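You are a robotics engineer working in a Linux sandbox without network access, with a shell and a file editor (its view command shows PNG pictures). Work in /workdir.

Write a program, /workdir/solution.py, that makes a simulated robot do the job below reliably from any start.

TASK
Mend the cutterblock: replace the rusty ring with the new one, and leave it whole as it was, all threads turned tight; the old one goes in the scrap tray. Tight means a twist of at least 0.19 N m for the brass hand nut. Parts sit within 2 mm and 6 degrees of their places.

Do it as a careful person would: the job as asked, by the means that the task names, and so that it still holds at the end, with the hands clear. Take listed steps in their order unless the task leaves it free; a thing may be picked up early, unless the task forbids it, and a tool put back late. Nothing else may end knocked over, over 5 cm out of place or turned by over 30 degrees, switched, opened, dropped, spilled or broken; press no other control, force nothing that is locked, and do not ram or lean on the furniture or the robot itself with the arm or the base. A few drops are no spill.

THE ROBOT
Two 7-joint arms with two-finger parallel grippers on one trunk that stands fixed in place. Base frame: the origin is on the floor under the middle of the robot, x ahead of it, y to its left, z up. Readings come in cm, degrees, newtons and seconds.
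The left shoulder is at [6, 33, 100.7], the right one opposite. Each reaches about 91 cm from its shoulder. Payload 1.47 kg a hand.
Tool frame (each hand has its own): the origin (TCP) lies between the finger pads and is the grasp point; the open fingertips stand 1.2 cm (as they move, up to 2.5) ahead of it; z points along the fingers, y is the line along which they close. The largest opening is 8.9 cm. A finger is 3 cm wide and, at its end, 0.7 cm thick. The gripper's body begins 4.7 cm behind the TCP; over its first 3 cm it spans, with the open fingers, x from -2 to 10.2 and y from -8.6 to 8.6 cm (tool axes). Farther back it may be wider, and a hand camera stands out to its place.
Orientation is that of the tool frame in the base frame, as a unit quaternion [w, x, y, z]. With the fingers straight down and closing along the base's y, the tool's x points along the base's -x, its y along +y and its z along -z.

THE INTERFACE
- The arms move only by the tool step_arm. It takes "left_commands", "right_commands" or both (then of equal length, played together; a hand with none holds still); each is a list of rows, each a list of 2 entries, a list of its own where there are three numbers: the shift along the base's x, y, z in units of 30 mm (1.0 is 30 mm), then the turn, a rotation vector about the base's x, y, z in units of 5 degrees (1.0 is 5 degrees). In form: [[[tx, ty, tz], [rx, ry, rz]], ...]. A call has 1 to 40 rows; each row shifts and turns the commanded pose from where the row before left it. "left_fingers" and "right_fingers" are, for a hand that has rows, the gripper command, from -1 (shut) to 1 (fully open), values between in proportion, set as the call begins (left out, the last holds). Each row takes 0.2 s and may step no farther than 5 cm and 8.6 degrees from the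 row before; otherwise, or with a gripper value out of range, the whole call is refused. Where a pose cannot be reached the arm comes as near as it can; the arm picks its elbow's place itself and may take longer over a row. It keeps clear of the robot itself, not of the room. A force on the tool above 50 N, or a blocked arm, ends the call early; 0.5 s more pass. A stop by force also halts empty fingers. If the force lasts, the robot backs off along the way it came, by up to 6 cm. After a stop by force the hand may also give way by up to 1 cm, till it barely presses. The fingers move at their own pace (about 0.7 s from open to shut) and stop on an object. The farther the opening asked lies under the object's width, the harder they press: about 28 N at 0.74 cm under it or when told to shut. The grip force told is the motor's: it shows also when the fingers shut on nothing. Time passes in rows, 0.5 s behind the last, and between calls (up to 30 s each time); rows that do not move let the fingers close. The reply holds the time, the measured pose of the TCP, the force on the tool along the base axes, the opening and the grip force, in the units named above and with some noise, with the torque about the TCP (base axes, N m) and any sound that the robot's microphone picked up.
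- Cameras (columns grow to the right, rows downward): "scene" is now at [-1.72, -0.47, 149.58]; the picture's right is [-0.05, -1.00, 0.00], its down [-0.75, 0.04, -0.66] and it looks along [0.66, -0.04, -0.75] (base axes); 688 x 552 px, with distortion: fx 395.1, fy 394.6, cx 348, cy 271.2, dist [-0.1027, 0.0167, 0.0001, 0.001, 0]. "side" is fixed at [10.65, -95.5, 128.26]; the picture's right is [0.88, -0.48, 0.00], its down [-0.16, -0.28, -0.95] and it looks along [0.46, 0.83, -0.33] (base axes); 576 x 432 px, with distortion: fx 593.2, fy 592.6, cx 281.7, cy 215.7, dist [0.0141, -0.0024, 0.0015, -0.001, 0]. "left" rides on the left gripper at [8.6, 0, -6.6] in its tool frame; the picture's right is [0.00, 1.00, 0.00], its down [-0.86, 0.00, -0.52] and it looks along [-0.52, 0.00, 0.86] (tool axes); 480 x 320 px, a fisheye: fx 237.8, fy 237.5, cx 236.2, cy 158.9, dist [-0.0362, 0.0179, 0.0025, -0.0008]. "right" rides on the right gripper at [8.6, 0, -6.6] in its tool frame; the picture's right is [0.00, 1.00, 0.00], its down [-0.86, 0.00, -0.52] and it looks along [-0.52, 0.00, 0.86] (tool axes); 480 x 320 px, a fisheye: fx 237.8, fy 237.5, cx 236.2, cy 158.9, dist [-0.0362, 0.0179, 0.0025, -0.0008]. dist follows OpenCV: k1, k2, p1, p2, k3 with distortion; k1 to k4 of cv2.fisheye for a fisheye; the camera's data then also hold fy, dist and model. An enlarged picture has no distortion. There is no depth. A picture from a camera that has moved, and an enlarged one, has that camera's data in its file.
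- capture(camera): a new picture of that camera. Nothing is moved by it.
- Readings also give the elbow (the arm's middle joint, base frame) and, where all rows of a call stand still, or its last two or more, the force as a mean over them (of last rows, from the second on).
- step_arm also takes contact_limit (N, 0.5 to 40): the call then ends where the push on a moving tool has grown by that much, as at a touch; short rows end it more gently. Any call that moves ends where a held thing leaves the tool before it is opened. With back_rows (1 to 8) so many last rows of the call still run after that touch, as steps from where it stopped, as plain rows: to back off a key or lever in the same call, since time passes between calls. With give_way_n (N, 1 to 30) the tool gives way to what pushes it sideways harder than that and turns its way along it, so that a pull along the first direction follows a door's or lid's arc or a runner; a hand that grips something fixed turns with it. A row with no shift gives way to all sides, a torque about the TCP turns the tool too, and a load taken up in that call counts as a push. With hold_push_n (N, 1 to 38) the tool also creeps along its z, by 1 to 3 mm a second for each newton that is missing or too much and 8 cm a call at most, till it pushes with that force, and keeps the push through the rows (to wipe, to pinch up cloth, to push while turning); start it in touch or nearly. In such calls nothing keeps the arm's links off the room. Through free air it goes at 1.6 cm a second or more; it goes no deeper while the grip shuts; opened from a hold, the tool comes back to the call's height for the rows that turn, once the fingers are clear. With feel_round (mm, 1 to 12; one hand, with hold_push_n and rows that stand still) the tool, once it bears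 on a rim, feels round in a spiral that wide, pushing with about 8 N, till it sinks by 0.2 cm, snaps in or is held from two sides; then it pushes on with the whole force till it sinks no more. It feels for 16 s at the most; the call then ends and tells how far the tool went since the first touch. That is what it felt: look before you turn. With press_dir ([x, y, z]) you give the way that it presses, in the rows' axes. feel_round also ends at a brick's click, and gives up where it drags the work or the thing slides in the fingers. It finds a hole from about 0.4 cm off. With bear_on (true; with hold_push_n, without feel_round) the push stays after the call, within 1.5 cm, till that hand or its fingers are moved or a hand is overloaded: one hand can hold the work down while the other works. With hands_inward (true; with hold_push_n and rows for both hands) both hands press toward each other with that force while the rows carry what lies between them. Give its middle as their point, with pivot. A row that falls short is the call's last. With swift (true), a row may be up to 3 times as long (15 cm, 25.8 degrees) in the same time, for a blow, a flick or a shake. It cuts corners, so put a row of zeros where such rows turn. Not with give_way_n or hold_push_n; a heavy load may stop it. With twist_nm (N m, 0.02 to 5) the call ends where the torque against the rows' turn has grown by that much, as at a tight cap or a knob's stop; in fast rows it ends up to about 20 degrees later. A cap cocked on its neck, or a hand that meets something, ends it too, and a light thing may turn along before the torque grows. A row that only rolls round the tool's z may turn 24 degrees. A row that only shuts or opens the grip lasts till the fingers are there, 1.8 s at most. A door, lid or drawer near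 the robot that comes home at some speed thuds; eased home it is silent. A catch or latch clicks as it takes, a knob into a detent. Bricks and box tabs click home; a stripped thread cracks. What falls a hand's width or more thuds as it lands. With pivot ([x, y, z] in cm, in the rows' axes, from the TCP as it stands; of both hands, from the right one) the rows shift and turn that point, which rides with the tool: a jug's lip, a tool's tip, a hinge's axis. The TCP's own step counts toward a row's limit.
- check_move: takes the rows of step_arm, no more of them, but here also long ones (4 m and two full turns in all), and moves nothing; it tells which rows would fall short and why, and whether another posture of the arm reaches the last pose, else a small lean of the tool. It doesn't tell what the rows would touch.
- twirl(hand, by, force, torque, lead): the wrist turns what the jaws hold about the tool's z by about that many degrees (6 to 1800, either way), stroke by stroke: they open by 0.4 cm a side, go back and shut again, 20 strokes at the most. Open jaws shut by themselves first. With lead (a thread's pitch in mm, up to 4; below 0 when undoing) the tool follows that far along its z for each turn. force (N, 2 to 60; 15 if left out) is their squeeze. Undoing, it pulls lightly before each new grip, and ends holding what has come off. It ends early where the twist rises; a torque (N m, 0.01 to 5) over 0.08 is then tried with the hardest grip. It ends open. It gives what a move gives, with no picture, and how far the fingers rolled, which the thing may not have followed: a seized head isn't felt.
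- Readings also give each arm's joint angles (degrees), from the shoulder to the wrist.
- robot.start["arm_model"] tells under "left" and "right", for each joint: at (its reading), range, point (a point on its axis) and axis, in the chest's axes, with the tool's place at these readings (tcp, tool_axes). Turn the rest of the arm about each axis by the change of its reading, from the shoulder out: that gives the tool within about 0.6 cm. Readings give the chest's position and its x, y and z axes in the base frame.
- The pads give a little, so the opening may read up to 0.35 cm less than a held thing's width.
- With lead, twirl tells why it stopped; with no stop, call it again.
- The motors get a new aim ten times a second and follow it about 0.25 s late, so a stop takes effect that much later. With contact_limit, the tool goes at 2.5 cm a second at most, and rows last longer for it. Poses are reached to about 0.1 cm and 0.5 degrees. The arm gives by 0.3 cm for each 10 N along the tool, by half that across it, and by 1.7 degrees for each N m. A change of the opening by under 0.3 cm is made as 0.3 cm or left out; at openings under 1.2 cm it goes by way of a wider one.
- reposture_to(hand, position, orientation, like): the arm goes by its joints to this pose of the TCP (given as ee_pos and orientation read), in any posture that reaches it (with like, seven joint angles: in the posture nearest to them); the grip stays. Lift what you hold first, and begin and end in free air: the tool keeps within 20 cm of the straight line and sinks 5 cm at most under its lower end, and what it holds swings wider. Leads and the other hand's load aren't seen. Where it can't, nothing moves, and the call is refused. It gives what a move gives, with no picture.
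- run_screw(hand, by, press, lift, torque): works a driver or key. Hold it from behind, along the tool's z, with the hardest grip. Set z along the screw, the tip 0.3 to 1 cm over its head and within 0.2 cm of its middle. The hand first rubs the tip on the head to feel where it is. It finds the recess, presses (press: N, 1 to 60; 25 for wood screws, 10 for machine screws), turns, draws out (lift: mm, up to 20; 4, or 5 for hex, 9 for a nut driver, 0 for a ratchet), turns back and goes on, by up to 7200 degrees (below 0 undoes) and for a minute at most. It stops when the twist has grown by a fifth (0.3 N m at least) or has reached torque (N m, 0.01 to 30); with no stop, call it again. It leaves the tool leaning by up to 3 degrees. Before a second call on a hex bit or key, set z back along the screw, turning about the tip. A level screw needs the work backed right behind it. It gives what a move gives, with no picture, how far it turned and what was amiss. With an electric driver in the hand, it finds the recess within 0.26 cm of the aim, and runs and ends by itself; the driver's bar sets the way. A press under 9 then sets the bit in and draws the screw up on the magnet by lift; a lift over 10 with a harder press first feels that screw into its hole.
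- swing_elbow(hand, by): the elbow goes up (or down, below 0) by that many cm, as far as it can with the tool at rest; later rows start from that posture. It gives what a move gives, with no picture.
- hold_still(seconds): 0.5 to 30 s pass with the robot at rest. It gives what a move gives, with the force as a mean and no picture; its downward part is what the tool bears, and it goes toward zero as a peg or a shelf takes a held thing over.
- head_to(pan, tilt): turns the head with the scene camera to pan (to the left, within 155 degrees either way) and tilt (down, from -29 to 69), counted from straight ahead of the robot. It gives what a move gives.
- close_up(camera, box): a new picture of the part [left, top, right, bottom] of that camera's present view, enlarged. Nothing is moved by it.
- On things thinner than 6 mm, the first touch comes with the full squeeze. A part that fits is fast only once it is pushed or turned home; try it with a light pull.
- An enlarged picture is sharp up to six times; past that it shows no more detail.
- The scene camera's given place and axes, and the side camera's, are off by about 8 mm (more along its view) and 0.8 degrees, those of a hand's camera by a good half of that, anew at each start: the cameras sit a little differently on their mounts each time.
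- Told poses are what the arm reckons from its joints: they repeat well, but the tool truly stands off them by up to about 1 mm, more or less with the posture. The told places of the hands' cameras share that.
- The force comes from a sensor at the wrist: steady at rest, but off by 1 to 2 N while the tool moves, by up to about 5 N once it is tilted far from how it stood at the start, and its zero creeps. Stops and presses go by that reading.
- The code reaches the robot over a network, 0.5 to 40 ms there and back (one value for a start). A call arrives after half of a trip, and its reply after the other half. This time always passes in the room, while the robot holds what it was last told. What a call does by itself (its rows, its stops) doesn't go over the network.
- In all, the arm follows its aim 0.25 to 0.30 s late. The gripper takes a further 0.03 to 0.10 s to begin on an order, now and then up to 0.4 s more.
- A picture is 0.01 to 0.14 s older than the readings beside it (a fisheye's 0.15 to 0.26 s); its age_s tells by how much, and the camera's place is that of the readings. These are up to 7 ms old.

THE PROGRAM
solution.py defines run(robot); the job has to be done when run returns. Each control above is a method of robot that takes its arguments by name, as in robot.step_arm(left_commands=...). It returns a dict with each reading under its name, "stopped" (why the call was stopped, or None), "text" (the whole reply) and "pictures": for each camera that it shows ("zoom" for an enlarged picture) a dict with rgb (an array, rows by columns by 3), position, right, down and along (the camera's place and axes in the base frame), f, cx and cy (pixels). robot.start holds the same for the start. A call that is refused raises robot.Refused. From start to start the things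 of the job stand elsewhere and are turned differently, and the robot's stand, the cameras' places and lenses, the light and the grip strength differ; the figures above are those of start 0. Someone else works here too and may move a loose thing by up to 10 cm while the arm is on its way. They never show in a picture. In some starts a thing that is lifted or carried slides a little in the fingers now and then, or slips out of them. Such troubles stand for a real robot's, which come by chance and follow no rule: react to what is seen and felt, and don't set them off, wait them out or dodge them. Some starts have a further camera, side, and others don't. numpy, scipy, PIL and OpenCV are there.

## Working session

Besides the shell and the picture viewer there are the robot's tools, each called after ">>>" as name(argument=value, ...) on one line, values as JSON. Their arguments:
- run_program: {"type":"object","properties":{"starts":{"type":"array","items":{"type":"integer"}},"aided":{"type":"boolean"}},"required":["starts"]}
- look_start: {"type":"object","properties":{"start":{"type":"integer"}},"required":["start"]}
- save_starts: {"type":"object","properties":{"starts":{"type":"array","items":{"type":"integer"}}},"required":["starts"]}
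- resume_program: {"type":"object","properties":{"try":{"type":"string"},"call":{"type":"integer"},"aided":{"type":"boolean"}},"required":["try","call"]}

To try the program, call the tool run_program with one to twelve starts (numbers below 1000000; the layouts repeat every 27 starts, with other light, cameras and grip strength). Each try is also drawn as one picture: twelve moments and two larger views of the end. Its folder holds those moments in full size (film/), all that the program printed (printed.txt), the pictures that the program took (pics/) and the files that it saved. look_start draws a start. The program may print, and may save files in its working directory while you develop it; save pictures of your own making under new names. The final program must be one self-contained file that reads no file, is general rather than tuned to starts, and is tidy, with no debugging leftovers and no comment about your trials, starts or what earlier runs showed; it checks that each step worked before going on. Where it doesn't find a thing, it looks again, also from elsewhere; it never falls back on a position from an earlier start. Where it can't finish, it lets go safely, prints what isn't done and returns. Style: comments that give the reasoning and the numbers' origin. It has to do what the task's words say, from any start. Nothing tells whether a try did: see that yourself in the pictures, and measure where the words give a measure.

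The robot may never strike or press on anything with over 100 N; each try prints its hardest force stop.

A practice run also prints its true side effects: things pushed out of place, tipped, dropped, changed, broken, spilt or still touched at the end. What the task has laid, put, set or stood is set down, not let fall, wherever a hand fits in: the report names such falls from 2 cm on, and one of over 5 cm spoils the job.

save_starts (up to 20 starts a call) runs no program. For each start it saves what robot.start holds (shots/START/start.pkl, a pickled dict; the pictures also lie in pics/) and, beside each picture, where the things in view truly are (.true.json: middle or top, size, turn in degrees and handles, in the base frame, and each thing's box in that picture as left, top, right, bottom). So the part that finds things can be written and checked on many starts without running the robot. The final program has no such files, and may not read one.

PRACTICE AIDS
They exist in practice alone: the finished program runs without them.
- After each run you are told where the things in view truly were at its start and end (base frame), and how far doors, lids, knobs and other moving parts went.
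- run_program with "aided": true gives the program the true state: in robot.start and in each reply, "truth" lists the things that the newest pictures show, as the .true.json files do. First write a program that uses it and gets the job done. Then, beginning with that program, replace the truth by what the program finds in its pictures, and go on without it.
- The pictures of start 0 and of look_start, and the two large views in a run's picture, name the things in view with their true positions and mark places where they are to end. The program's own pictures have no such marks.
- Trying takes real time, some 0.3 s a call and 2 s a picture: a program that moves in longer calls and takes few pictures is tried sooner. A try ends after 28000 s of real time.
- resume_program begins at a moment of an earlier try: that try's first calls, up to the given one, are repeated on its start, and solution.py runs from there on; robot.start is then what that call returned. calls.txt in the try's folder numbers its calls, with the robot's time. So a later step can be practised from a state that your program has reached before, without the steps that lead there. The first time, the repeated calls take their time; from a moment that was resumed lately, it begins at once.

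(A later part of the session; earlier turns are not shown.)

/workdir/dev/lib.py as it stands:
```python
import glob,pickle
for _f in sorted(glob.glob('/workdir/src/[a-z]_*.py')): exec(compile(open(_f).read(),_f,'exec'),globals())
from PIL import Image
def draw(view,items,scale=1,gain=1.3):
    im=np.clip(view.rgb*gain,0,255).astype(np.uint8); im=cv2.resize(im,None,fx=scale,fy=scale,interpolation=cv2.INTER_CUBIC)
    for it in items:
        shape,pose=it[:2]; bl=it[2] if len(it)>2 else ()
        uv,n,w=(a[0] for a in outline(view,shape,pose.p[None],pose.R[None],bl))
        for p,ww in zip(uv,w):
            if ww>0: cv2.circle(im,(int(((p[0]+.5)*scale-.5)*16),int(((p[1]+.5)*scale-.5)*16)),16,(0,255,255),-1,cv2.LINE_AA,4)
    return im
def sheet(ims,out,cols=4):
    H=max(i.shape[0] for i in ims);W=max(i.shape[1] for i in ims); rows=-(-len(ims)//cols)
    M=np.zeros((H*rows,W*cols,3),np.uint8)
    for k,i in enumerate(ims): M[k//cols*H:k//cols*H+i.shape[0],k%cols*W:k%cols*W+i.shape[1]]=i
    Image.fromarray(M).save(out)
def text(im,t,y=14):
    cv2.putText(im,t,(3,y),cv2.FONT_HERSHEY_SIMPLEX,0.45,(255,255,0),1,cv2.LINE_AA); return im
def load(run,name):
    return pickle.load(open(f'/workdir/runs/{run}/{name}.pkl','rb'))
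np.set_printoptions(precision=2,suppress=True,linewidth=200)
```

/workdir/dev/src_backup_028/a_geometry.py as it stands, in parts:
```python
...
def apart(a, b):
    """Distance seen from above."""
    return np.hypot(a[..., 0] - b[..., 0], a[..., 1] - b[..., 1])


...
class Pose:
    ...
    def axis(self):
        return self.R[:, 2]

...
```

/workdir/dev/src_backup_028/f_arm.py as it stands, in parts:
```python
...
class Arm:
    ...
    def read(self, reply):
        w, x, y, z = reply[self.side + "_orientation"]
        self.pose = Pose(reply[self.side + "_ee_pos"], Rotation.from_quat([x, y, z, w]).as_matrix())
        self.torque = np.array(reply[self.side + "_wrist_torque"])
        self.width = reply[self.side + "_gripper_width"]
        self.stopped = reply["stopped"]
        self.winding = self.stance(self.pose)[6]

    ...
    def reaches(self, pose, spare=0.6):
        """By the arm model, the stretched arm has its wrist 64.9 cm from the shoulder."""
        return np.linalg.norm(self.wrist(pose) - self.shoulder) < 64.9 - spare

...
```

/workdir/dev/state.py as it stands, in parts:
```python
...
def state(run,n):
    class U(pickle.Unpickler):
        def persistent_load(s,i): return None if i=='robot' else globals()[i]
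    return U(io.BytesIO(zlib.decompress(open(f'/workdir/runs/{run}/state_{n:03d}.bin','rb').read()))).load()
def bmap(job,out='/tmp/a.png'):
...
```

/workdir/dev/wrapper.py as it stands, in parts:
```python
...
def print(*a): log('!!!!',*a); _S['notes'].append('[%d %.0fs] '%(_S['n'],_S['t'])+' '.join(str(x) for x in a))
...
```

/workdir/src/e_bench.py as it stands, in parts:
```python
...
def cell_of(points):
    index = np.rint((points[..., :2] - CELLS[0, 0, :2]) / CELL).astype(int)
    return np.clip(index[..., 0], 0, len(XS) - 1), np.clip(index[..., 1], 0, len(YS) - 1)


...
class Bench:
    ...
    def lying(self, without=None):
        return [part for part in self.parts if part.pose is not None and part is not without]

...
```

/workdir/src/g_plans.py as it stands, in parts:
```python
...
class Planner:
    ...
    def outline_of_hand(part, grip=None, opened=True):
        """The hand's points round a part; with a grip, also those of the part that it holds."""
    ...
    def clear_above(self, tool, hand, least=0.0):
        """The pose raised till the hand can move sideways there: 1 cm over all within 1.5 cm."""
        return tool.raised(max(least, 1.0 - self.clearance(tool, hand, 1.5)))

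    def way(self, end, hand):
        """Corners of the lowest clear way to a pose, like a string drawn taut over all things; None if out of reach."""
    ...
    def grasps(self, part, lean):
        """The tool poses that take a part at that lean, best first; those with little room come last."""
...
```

```bash
cd /workdir && sed -n 292,330p src/i_job.py; for s in 124 127 128 129 130 131 133; do echo "=== $s"; grep -n "!!!!" runs/038_start$s/log.txt | tail -14 | cut -c1-170; grep "== state" runs/038_start$s/log.txt | tail -3 | tr '\n' ' '; echo; done; cat dev/state.py
```

```text
    def measure_base(self, view):
        """Sees the uppermost part on the spindle, past whatever the hand holds."""
        base, blockers = self.bench.base, self.bench.spindle()
        if self.held:
            held = self.held.shape
            blockers.append((self.arm.pose @ self.grip, held.radius + 0.05, -held.below, held.above))
        pose, quality = fit(view, base.shape, *around(view, base.pose.p, 0.7), base.pose.R[None], ON_A_PLANE, blockers)
        # The black collar's rim hardly shows against the ring under it, so less will do just where it should be.
        if quality < GOOD_FIT - 0.1 * (apart(pose.p, base.pose.p) < 0.25):
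            self.find_stand(base)
            raise Trouble("the " + base.name + " wasn't seen on the spindle")
        self.move_stand(flat(pose.p - self.bench.stand.p))
        base.pose = pose

    def over_seat(self, part):
        """The tool pose that holds the part level over the spindle, turned to the dogs beneath."""
        place = self.bench.stand.p + UP * (SPINDLE_TOP + part.shape.below + 1.1)
        if part.shape in (RING, COLLAR):
            yaws = self.bench.base.pose.yaw - (SLOT_ANGLE if part.shape is RING else 0) + np.array([0, 180])
            tools = [level(place, yaw) @ self.grip.inverse() for yaw in yaws]
            return min(tools, key=lambda tool: abs(self.arm.stance(tool)[6] - 180))
        # The nut needs a whole stroke ahead of it; the bearing gets the turn that it had.
        as_it_was = self.arm.stance(level(place) @ self.grip.inverse())[6]
        winding = WINDINGS[1] if part.shape is NUT else np.clip(as_it_was, *WINDINGS)
        return Pose(place, (self.arm.posed(place, winding) @ self.grip).aligned(UP).R) @ self.grip.inverse()

    def line_up(self, part):
        """Holds the part over the spindle and corrects by pictures that show both."""
        self.travel(self.over_seat(part))
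        for _ in range(4):
            view = self.eye.close([(self.arm.pose @ self.grip).p, self.bench.base.pose.p], RING.radius + 0.3)
            seen = self.measure_grip(view)
            if not seen or differ(self.grip, grip_on(part.shape)):
                self.set_down(RIGHT_WAY_UP)
                raise Trouble("the " + part.name + " has slid in the fingers")
            self.measure_base(view)
            before, tool = self.arm.pose, self.over_seat(part)
            self.go(tool)
            if np.linalg.norm(tool.p - before.p) < 0.3 and tool.angle_to(before) < 4:
=== 124
133:!!!! FOUND nut [-3.57 -3.8   2.26] tilt 179 calls 10
192:!!!! no drop there is no clear way for the hand
238:!!!! FOUND nut [ 6.67 -8.52  1.3 ] tilt 158 calls 31
241:!!!! Trying again: no way to take hold of the nut
245:!!!! Trying again: no way to take hold of the nut
249:!!!! Trying again: no way to take hold of the nut
253:!!!! Trying again: no way to take hold of the nut
257:!!!! Trying again: no way to take hold of the nut
261:!!!! Trying again: no way to take hold of the nut
265:!!!! Trying again: no way to take hold of the nut
269:!!!! Trying again: no way to take hold of the nut
272:!!!! Stopped: the same step failed again and again
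278:!!!! Not done: take the cutterblock apart; lay the rusty ring in the scrap tray; put the new ring and the other parts on; tighten the nut
== state 224 == state 232 == state 234 
=== 127
142:!!!! FOUND nut [  6.57 -31.45   1.1 ] tilt 0 calls 20
145:!!!! Trying again: no way to take hold of the nut
149:!!!! Trying again: no way to take hold of the nut
153:!!!! Trying again: no way to take hold of the nut
157:!!!! Trying again: no way to take hold of the nut
161:!!!! Trying again: no way to take hold of the nut
165:!!!! Trying again: no way to take hold of the nut
169:!!!! Trying again: no way to take hold of the nut
173:!!!! Trying again: no way to take hold of the nut
176:!!!! Stopped: the same step failed again and again
182:!!!! Not done: take the cutterblock apart; lay the rusty ring in the scrap tray; put the new ring and the other parts on; tighten the nut
== state 134 == state 142 == state 144 
=== 128
135:!!!! FOUND nut [-2.73 10.53  1.1 ] tilt 0 calls 12
166:!!!! FOUND nut [ -1.13 -17.63   1.1 ] tilt 0 calls 12
197:!!!! FOUND nut [ 8.02 -1.07  1.27] tilt 152 calls 12
200:!!!! Trying again: no way to take hold of the nut
204:!!!! Trying again: no way to take hold of the nut
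208:!!!! Trying again: no way to take hold of the nut
212:!!!! Trying again: no way to take hold of the nut
216:!!!! Trying again: no way to take hold of the nut
220:!!!! Trying again: no way to take hold of the nut
224:!!!! Trying again: no way to take hold of the nut
228:!!!! Trying again: no way to take hold of the nut
231:!!!! Stopped: the same step failed again and again
237:!!!! Not done: take the cutterblock apart; lay the rusty ring in the scrap tray; put the new ring and the other parts on; tighten the nut
== state 180 == state 188 == state 190 
=== 129
183:!!!! FOUND nut [ -0.98 -23.69   1.5 ] tilt 0 calls 36
207:!!!! FOUND nut [-0.69  0.09 14.9 ] tilt 33 calls 5
231:!!!! FOUND nut [ 1.38  0.07 14.89] tilt 34 calls 5
320:!!!! FOUND bearing [ 13.61 -16.31   0.7 ] tilt 0 calls 12
323:!!!! Trying again: there is no clear way for the hand
327:!!!! Trying again: there is no clear way for the hand
331:!!!! Trying again: there is no clear way for the hand
335:!!!! Trying again: there is no clear way for the hand
339:!!!! Trying again: there is no clear way for the hand
343:!!!! Trying again: there is no clear way for the hand
347:!!!! Trying again: there is no clear way for the hand
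351:!!!! Trying again: there is no clear way for the hand
354:!!!! Stopped: the same step failed again and again
360:!!!! Not done: take the cutterblock apart; lay the rusty ring in the scrap tray; put the new ring and the other parts on; tighten the nut
== state 295 == state 311 == state 313 
=== 130
468:!!!! FOUND bearing [-7.27 12.5   0.7 ] tilt 0 calls 10
478:!!!! Trying again: the bearing slipped out of the fingers
552:!!!! FOUND collar [14.91 -6.18  0.6 ] tilt 180 calls 10
706:!!!! FOUND collar [ 5.66 21.56  0.6 ] tilt 180 calls 70
712:!!!! Trying again: no way to take hold of the collar
717:!!!! Trying again: no way to take hold of the collar
722:!!!! Trying again: no way to take hold of the collar
726:!!!! Trying again: no way to take hold of the collar
730:!!!! Trying again: no way to take hold of the collar
734:!!!! Trying again: no way to take hold of the collar
738:!!!! Trying again: no way to take hold of the collar
742:!!!! Trying again: no way to take hold of the collar
745:!!!! Stopped: the same step failed again and again
751:!!!! Not done: take the cutterblock apart; lay the rusty ring in the scrap tray; put the new ring and the other parts on; tighten the nut
== state 675 == state 689 == state 691 
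=== 131
132:!!!! FOUND nut [ 7.97 -1.08  1.44] tilt 152 calls 10
135:!!!! Trying again: no way to take hold of the nut
139:!!!! Trying again: no way to take hold of the nut
143:!!!! Trying again: no way to take hold of the nut
147:!!!! Trying again: no way to take hold of the nut
151:!!!! Trying again: no way to take hold of the nut
155:!!!! Trying again: no way to take hold of the nut
159:!!!! Trying again: no way to take hold of the nut
163:!!!! Trying again: no way to take hold of the nut
166:!!!! Stopped: the same step failed again and again
172:!!!! Not done: take the cutterblock apart; lay the rusty ring in the scrap tray; put the new ring and the other parts on; tighten the nut
== state 124 == state 132 == state 134 
=== 133
235:!!!! FOUND bearing [-13.07  -6.16   0.7 ] tilt 0 calls 10
245:!!!! no drop there is no clear way for the hand
249:!!!! no drop there is no clear way for the hand
292:!!!! no drop there is no clear way for the hand
296:!!!! no drop there is no clear way for the hand
319:!!!! FOUND collar [-1.71 -7.6   1.53] tilt 152 calls 10
430:!!!! Trying again: the collar slipped out of the fingers
456:!!!! Trying again: the collar doesn't stay in sight
475:!!!! Trying again: the collar slipped out of the fingers
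603:!!!! FOUND ring [-12.28  10.91   0.7 ] tilt 0 calls 10
631:!!!! FOUND ring [  2.6  -11.88   0.7 ] tilt 0 calls 10
679:!!!! FOUND ring [  4.18 -10.67   1.1 ] tilt 180 calls 10
826:!!!! Stopped: the ring is nowhere to be seen on the bench
832:!!!! Not done: take the cutterblock apart; lay the rusty ring in the scrap tray; put the new ring and the other parts on; tighten the nut
== state 644 == state 778 == state 780 
exec(open('/workdir/dev/lib.py').read())
import zlib,io
def state(run,n):
    class U(pickle.Unpickler):
        def persistent_load(s,i): return None if i=='robot' else globals()[i]
    return U(io.BytesIO(zlib.decompress(open(f'/workdir/runs/{run}/state_{n:03d}.bin','rb').read()))).load()
def bmap(job,out='/tmp/a.png'):
    b=job.bench; im=np.zeros(b.bare.shape+(3,),np.uint8); im[b.bare]=(0,110,0); im[b.top_mask()]=(0,170,0); im[b.to_tall==0]=(200,0,0)
    im[b.room()>6]+=np.uint8([0,40,120])
    for p in b.lying(): im[apart(CELLS,p.pose.p)<p.shape.radius]=(200,200,200)
    im[apart(CELLS,b.stand.p)<1]=(255,255,0)
    if b.tray is not None: im[np.abs(b.outside_tray(CELLS))<.4]=(255,120,120)
    for s in job.plan.spots(9): im[apart(CELLS,s)<.8]=(255,0,255)
    im=cv2.resize(im[::-1,::-1],None,fx=3,fy=3,interpolation=0)
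    if out: Image.fromarray(im).save(out)
    return im
```

```bash
cd /workdir && cat dev/lib.py | head -30; cat > /tmp/why.py <<'E'
exec(open('/workdir/dev/state.py').read())
ims=[]
for run,n in (('038_start124',224),('038_start127',134),('038_start128',180),('038_start129',295),('038_start130',675),('038_start131',124)):
    import glob,re
    ns=sorted(int(re.findall(r'state_(\d+)',f)[0]) for f in glob.glob(f'/workdir/runs/{run}/state_*.bin'))
    job=state(run,ns[-3])
    b=job.bench
    print(run,ns[-3:], 'stand',b.stand.p.round(1),'yaw',round(b.stand.yaw),'tray',b.tray.p.round(1),round(b.tray.yaw), 'arm',job.arm.pose.p.round(1))
    for p in b.lying(): print('   ',p.name,p.pose.p.round(1),'axis',p.pose.axis.round(2),'reach',apart(p.pose.p,job.arm.shoulder).round(1),'to_tall',b.to_tall[cell_of(p.pose.p)].round(1))
    ims.append(bmap(job,None))
Image.fromarray(np.vstack([np.hstack(ims[:2]),np.hstack(ims[2:4]),np.hstack(ims[4:])])).save('/tmp/a.png')
E
python3 /tmp/why.py
```

```text
import glob,pickle
for _f in sorted(glob.glob('/workdir/src/[a-z]_*.py')): exec(compile(open(_f).read(),_f,'exec'),globals())
from PIL import Image
def draw(view,items,scale=1,gain=1.3):
    im=np.clip(view.rgb*gain,0,255).astype(np.uint8); im=cv2.resize(im,None,fx=scale,fy=scale,interpolation=cv2.INTER_CUBIC)
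    for it in items:
        shape,pose=it[:2]; bl=it[2] if len(it)>2 else ()
        uv,n,w=(a[0] for a in outline(view,shape,pose.p[None],pose.R[None],bl))
        for p,ww in zip(uv,w):
            if ww>0: cv2.circle(im,(int(((p[0]+.5)*scale-.5)*16),int(((p[1]+.5)*scale-.5)*16)),16,(0,255,255),-1,cv2.LINE_AA,4)
    return im
def sheet(ims,out,cols=4):
    H=max(i.shape[0] for i in ims);W=max(i.shape[1] for i in ims); rows=-(-len(ims)//cols)
    M=np.zeros((H*rows,W*cols,3),np.uint8)
    for k,i in enumerate(ims): M[k//cols*H:k//cols*H+i.shape[0],k%cols*W:k%cols*W+i.shape[1]]=i
    Image.fromarray(M).save(out)
def text(im,t,y=14):
    cv2.putText(im,t,(3,y),cv2.FONT_HERSHEY_SIMPLEX,0.45,(255,255,0),1,cv2.LINE_AA); return im
def load(run,name):
    return pickle.load(open(f'/workdir/runs/{run}/{name}.pkl','rb'))
np.set_printoptions(precision=2,suppress=True,linewidth=200)
038_start124 [224, 232, 234] stand [69.4  6.9 74.1] yaw 91 tray [ 60.6 -12.4  74.1] 15 arm [ 60.4  -0.3 101. ]
    new ring [75.8 -6.2 74.8] axis [ 0. -0.  1.] reach 80.1 to_tall 9.3
    nut [76.1 -1.6 75.4] axis [-0.05 -0.38 -0.92] reach 78.2 to_tall 10.3
038_start127 [134, 142, 144] stand [69.4  7.  74. ] yaw -1 tray [ 67.5 -24.7  74. ] 67 arm [ 56.3  -6.4 100.9]
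    new ring [59.8 -7.9 74.7] axis [-0.  0.  1.] reach 67.6 to_tall 19.0
    nut [ 76.  -24.5  75.1] axis [-0.  0.  1.] reach 90.6 to_tall 10.5
038_start128 [180, 188, 190] stand [69.5 17.  74. ] yaw 90 tray [ 59.6 -10.4  74. ] 103 arm [ 68.2  18.2 101.1]
    new ring [75.9  0.3 74.7] axis [-0.  0.  1.] reach 77.2 to_tall 16.1
    nut [77.5 15.9 75.3] axis [-0.47 -0.   -0.88] reach 73.5 to_tall 15.8
038_start129 [295, 311, 313] stand [69.4 22.  74. ] yaw 0 tray [69.2  0.5 74. ] 163 arm [ 69.1  21.4 101. ]
    new ring [55.6 -1.5 74.7] axis [-0.  0.  1.] reach 60.4 to_tall 33.8
    nut [61.6 38.6 75. ] axis [ 0.01 -0.    1.  ] reach 55.8 to_tall 30.5
    bearing [83.   5.7 74.7] axis [0. 0. 1.] reach 81.7 to_tall 6.7
038_start130 [675, 689, 691] stand [69.5 22.  74. ] yaw 89 tray [57.8 -5.1 74. ] 78 arm [ 61.6  39.6 101. ]
    new ring [69.8  6.4 74.7] axis [-0.  0.  1.] reach 69.2 to_tall 18.6
    nut [65.4 38.1 75.1] axis [0. 0. 1.] reach 59.6 to_tall 26.1
    bearing [56.5 45.1 74.7] axis [-0.  0.  1.] reach 52.0 to_tall 37.1
    collar [75.2 43.6 74.6] axis [-0. -0. -1.] reach 70.0 to_tall 20.6
038_start131 [124, 132, 134] stand [69.6 22.  74.1] yaw 0 tray [70.5  2.2 74.1] 46 arm [ 69.   21.6 101.1]
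    new ring [56.1  8.4 74.8] axis [-0.  0.  1.] reach 55.8 to_tall 33.8
    nut [77.6 20.9 75.5] axis [-0.47 -0.   -0.88] reach 72.6 to_tall 14.6
```

View /tmp/a.png

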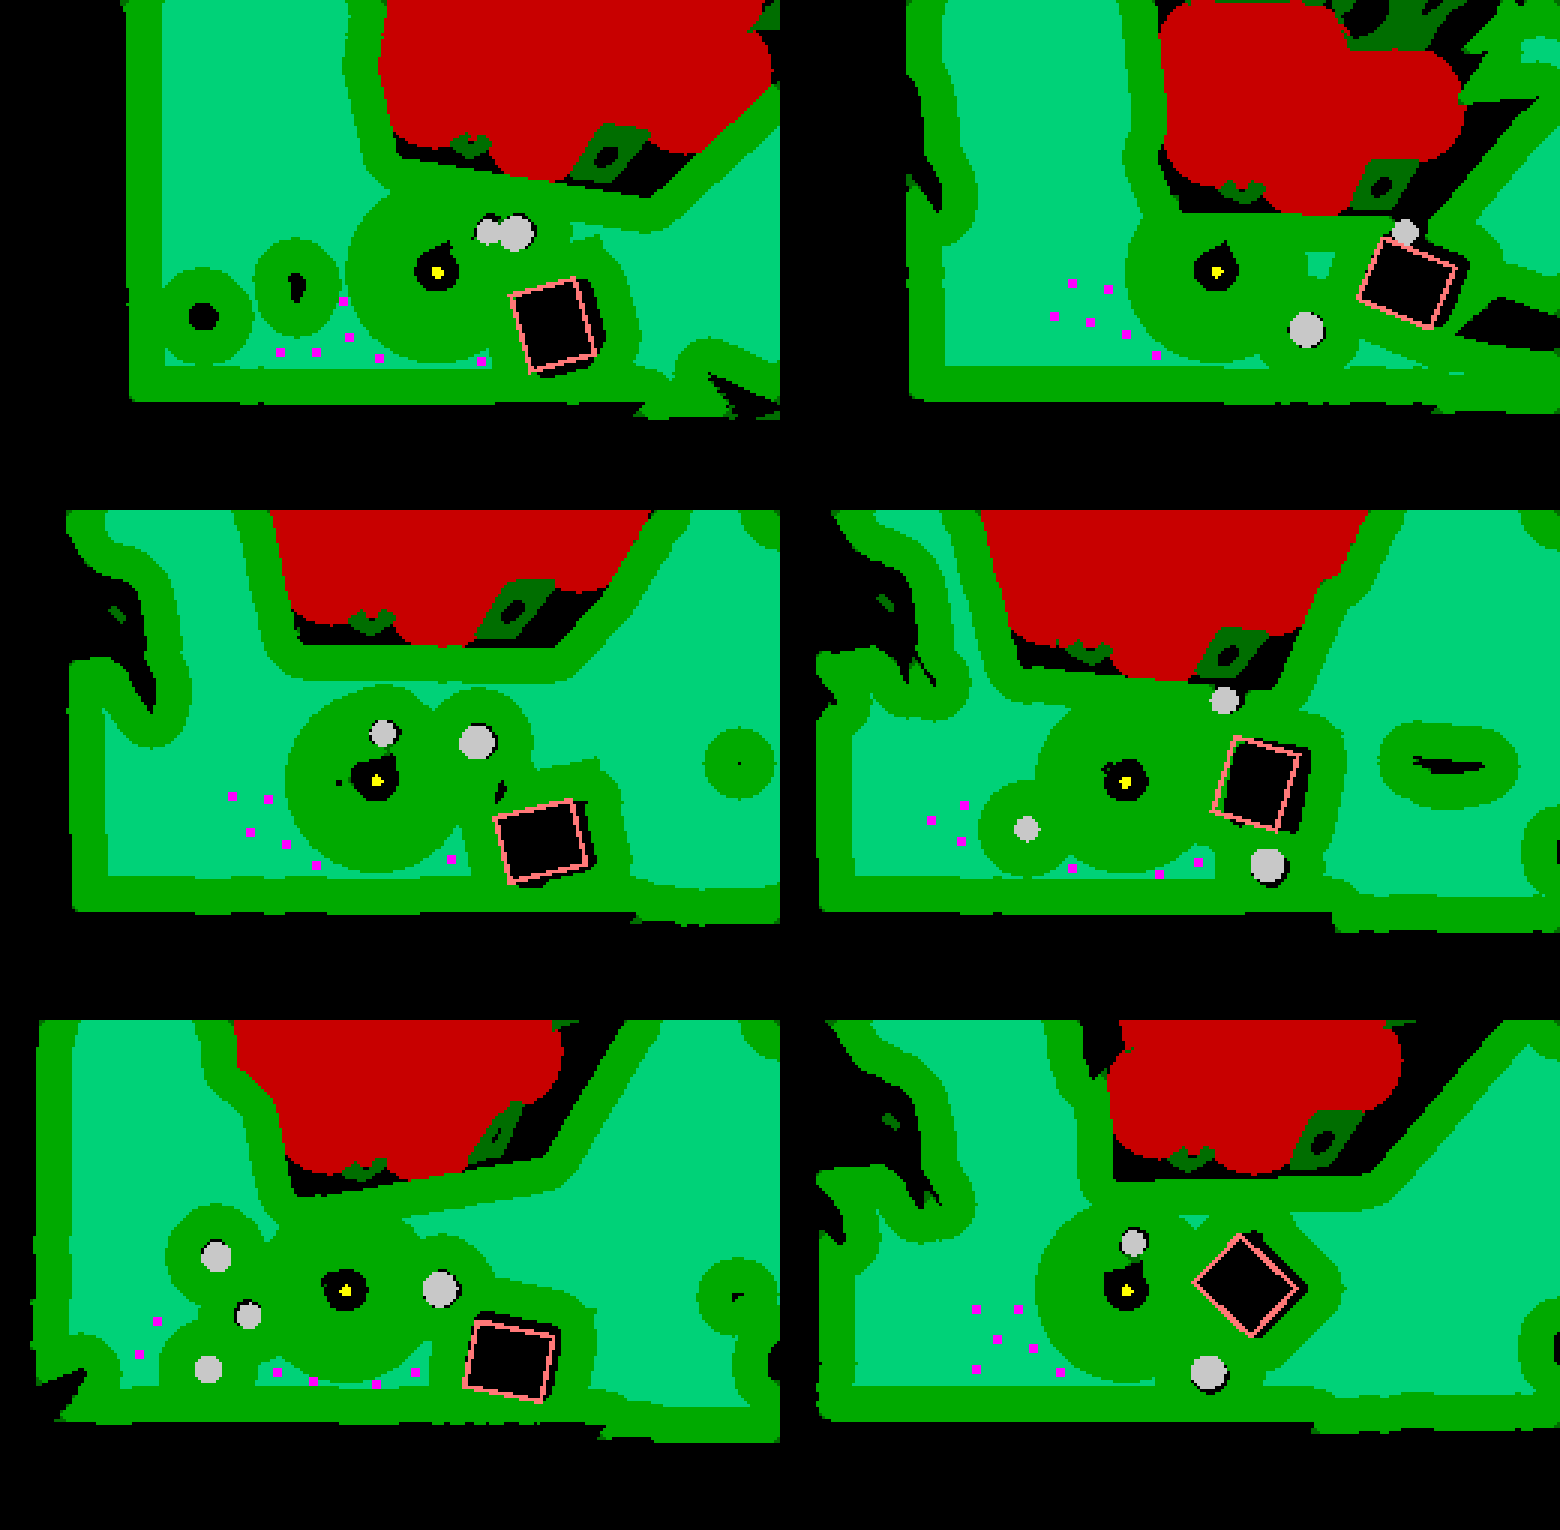

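```bash
cd /workdir && sed -n 695,722p runs/038_start130/log.txt | cut -c1-260; echo; sed -n 312,330p runs/038_start129/log.txt | cut -c1-260; cat > /tmp/why2.py <<'E'
exec(open('/workdir/dev/state.py').read())
import collections
for run,n,name in (('038_start124',224,'nut'),('038_start128',180,'nut'),('038_start129',295,'bearing'),('038_start130',675,'collar'),('038_start131',124,'nut')):
    job=state(run,n); b=job.bench; plan=job.plan; arm=job.arm
    part=[p for p in b.parts if p.name==name][0]
    hand=plan.outline_of_hand(part)
    print(run,name,part.pose.p.round(1),'arm',arm.pose.p.round(1),'winding',round(arm.winding))
    for lean in [lean for lean in range(-175, 185, 5) if abs(np.cos(np.radians(lean - 45))) > 0.4]:
        g=list(islice(plan.grasps(part,lean),400))
        if g:
            hov=[plan.clear_above(t,hand,3.5) for t in g]
            ok=[arm.reaches(h) for h in hov]
            w=[plan.way(h,hand) is not None for h,o in zip(hov,ok) if o][:20]
            print('   lean',lean,'n',len(g),'hover reach',sum(ok),'first',ok[:8],'way',sum(w),len(w), 'rise',np.round([h.p[2]-t.p[2] for h,t in zip(hov,g)][:3],1))
E
python3 /tmp/why2.py
```

```text
   #668 close_up left [180.  84. 293. 197.]
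      fit examine collar q 0.02 [68.79 21.99 73.1 ] yaw -0.0 tilt 0.2 | err [ -6.31 -21.61  -1.5 ] yaw -41.0 true tilt 180 top collar (1.3s)
      fit examine collar q 0.45 [70.97 27.9  74.71] yaw 0.1 tilt 89.6 | err [ -4.13 -15.7    0.11] yaw -40.9 true tilt 180 top collar (4.0s)
   #669 1125s 23 {'left_fingers': 1.0} [61.55, 39.61, 101.02] F [0.4, -0.3, 1.4] T [0.07, 0.06, 0.05] w 8.87 J [-62, 45, 84, 86, -44, 88, -62] 
   #671 capture left []
   #673 close_up left [ 29.   0. 109.  80.]
      fit examine collar q 0.25 [87.4  28.96 75.03] yaw -0.0 tilt 0.9 | err [ 12.3  -14.64   0.43] yaw -41.0 true tilt 180 top collar (1.1s)
      fit examine collar q 0.67 [87.28 30.91 76.5 ] yaw 9.7 tilt 90.1 | err [ 12.18 -12.69   1.9 ] yaw -31.3 true tilt 180 top collar (3.9s)
   #675 close_up left [108.  71. 188. 151.]
      fit examine collar q 0.77 [75.27 43.69 74.4 ] yaw -139.2 tilt 179.4 | err [ 0.17  0.09 -0.2 ] yaw -0.2 true tilt 180 top collar (1.0s)
      fit examine collar q 0.77 [75.27 43.69 74.39] yaw -139.2 tilt 179.3 | err [ 0.17  0.09 -0.21] yaw -0.2 true tilt 180 top collar (4.1s)
!!!! FOUND collar [ 5.66 21.56  0.6 ] tilt 180 calls 70
== state 675
PICK collar 0 False (cpu 271)
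   #677 1143s 15 {'left_fingers': 0.42} [74.4, 43.99, 80.31] F [0.4, -0.5, 1.3] T [0.12, 0.19, 0.07] w 6.29 J [-70, 80, 64, 98, -61, 9, -24] 
   #679 close_up left [184. 184. 287. 287.]
      fit inspect collar q 0.75 [75.04 43.7  74.45] yaw -139.0 tilt 179.5 | err [-0.06  0.1  -0.15] yaw -0.0 true tilt 180 top collar (1.2s)
!!!! Trying again: no way to take hold of the collar
BACK_OFF (cpu 275)
   #680 1148s 1 {'left_fingers': 0.71} [74.4, 43.99, 80.31] F [0.4, -0.6, 1.4] T [0.13, 0.18, 0.1] w 7.6 J [-70, 80, 64, 98, -61, 9, -24] 
   #681 1149s 1 {'contact_limit': 12} [74.4, 43.99, 80.31] F [0.4, -0.4, 1.3] T [0.11, 0.18, 0.07] w 7.6 J [-70, 80, 64, 98, -61, 9, -24] 
PICK collar 0 False (cpu 275)
!!!! Trying again: no way to take hold of the collar
BACK_OFF (cpu 277)
   #682 1153s 1 {'left_fingers': 1.0} [74.4, 43.99, 80.31] F [0.4, -0.5, 1.2] T [0.11, 0.16, 0.07] w 8.87 J [-70, 80, 64, 98, -61, 9, -24] 
   #683 1154s 1 {'contact_limit': 12} [74.4, 43.99, 80.31] F [0.4, -0.6, 1.4] T [0.14, 0.2, 0.09] w 8.87 J [-70, 80, 64, 98, -61, 9, -24] 
PICK collar 0 False (cpu 277)
!!!! Trying again: no way to take hold of the collar

      fit find_on_spindle bearing q 0.36 [72.23 21.53 89.2 ] yaw 1.5 tilt 37.5 | err [-10.97  15.83  14.5 ] yaw 0.0 true tilt 0 guide bearing (9.2s)
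   #289 491s 17 {'left_fingers': 1.0} [69.07, 21.44, 100.95] F [0.3, 0.0, -0.5] T [-0.02, 0.03, 0.02] w 8.87 J [20, 37, -17, 58, 10, 84, 85] 
   #291 capture left []
   #293 close_up left [209.  26. 289. 106.]
      fit examine bearing q 0.14 [69.48 22.98 78.28] yaw -0.2 tilt 175.4 | err [-13.72  17.28   3.58] yaw 0.0 true tilt 0 guide bearing (1.5s)
      fit examine bearing q 0.06 [71.36 23.6  79.73] yaw 5.8 tilt 95.7 | err [-11.84  17.9    5.03] yaw -0.0 true tilt 0 guide bearing (6.6s)
   #295 close_up left [295. 134. 375. 214.]
      fit examine bearing q 0.96 [83.03  5.63 74.55] yaw 0.0 tilt 179.8 | err [-0.17 -0.07 -0.15] yaw 0.0 true tilt 0 guide bearing (1.4s)
!!!! FOUND bearing [ 13.61 -16.31   0.7 ] tilt 0 calls 12
== state 295
PICK bearing 0 False (cpu 133)
!!!! Trying again: there is no clear way for the hand
BACK_OFF (cpu 134)
   #297 505s 1 {'contact_limit': 12} [69.07, 21.44, 100.96] F [0.3, 0.0, -0.7] T [-0.02, 0.02, 0.03] w 8.87 J [20, 37, -17, 58, 10, 84, 85] 
PICK bearing 0 False (cpu 134)
!!!! Trying again: there is no clear way for the hand
BACK_OFF (cpu 134)
   #299 506s 1 {'contact_limit': 12} [69.07, 21.44, 100.96] F [0.3, 0.0, -0.6] T [-0.02, 0.03, 0.03] w 8.87 J [20, 37, -17, 58, 10, 84, 85] 
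PICK bearing 0 False (cpu 134)
038_start124 nut [76.1 -1.6 75.4] arm [ 60.4  -0.3 101. ] winding 270
038_start128 nut [77.5 15.9 75.3] arm [ 68.2  18.2 101.1] winding 270
038_start129 bearing [83.   5.7 74.7] arm [ 69.1  21.4 101. ] winding 270
   lean 30 n 10 hover reach 8 first [np.True_, np.True_, np.True_, np.True_, np.False_, np.True_, np.True_, np.True_] way 6 8 rise [3.5 3.5 3.5]
   lean 35 n 12 hover reach 12 first [np.True_, np.True_, np.True_, np.True_, np.True_, np.True_, np.True_, np.True_] way 10 12 rise [3.5 3.5 3.5]
   lean 40 n 15 hover reach 14 first [np.True_, np.True_, np.True_, np.True_, np.True_, np.True_, np.True_, np.True_] way 14 14 rise [3.5 3.5 3.5]
   lean 45 n 16 hover reach 16 first [np.True_, np.True_, np.True_, np.True_, np.True_, np.True_, np.True_, np.True_] way 16 16 rise [3.5 3.5 3.5]
   lean 50 n 16 hover reach 16 first [np.True_, np.True_, np.True_, np.True_, np.True_, np.True_, np.True_, np.True_] way 16 16 rise [3.5 3.5 3.5]
   lean 55 n 13 hover reach 13 first [np.True_, np.True_, np.True_, np.True_, np.True_, np.True_, np.True_, np.True_] way 13 13 rise [3.5 3.5 3.5]
038_start130 collar [75.2 43.6 74.6] arm [ 61.6  39.6 101. ] winding 90
   lean -175 n 168 hover reach 168 first [np.True_, np.True_, np.True_, np.True_, np.True_, np.True_, np.True_, np.True_] way 20 20 rise [3.5 3.5 3.5]
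   lean -170 n 96 hover reach 94 first [np.True_, np.True_, np.True_, np.True_, np.True_, np.True_, np.True_, np.True_] way 20 20 rise [3.5 3.5 3.5]
   lean -165 n 42 hover reach 42 first [np.True_, np.True_, np.True_, np.True_, np.True_, np.True_, np.True_, np.True_] way 20 20 rise [3.5 3.5 3.5]
   lean -160 n 40 hover reach 40 first [np.True_, np.True_, np.True_, np.True_, np.True_, np.True_, np.True_, np.True_] way 20 20 rise [3.5 3.5 3.5]
   lean -155 n 38 hover reach 38 first [np.True_, np.True_, np.True_, np.True_, np.True_, np.True_, np.True_, np.True_] way 20 20 rise [3.5 3.5 3.5]
   lean -150 n 38 hover reach 38 first [np.True_, np.True_, np.True_, np.True_, np.True_, np.True_, np.True_, np.True_] way 20 20 rise [3.5 3.5 3.5]
   lean -145 n 36 hover reach 36 first [np.True_, np.True_, np.True_, np.True_, np.True_, np.True_, np.True_, np.True_] way 20 20 rise [3.5 3.5 3.5]
   lean -140 n 36 hover reach 36 first [np.True_, np.True_, np.True_, np.True_, np.True_, np.True_, np.True_, np.True_] way 20 20 rise [3.5 3.5 3.5]
   lean -135 n 34 hover reach 34 first [np.True_, np.True_, np.True_, np.True_, np.True_, np.True_, np.True_, np.True_] way 20 20 rise [3.5 3.5 3.5]
   lean -130 n 33 hover reach 33 first [np.True_, np.True_, np.True_, np.True_, np.True_, np.True_, np.True_, np.True_] way 20 20 rise [3.5 3.5 3.5]
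   lean -125 n 30 hover reach 30 first [np.True_, np.True_, np.True_, np.True_, np.True_, np.True_, np.True_, np.True_] way 20 20 rise [3.5 3.5 3.5]
   lean 160 n 24 hover reach 24 first [np.True_, np.True_, np.True_, np.True_, np.True_, np.True_, np.True_, np.True_] way 20 20 rise [3.5 3.5 3.5]
   lean 165 n 26 hover reach 26 first [np.True_, np.True_, np.True_, np.True_, np.True_, np.True_, np.True_, np.True_] way 20 20 rise [3.5 3.5 3.5]
   lean 170 n 64 hover reach 62 first [np.True_, np.True_, np.True_, np.True_, np.True_, np.True_, np.True_, np.True_] way 20 20 rise [3.5 3.5 3.5]
   lean 175 n 168 hover reach 166 first [np.True_, np.True_, np.True_, np.True_, np.True_, np.True_, np.True_, np.True_] way 20 20 rise [3.5 3.5 3.5]
   lean 180 n 56 hover reach 56 first [np.True_, np.True_, np.True_, np.True_, np.True_, np.True_, np.True_, np.True_] way 20 20 rise [3.5 3.5 3.5]
038_start131 nut [77.6 20.9 75.5] arm [ 69.   21.6 101.1] winding 270
```

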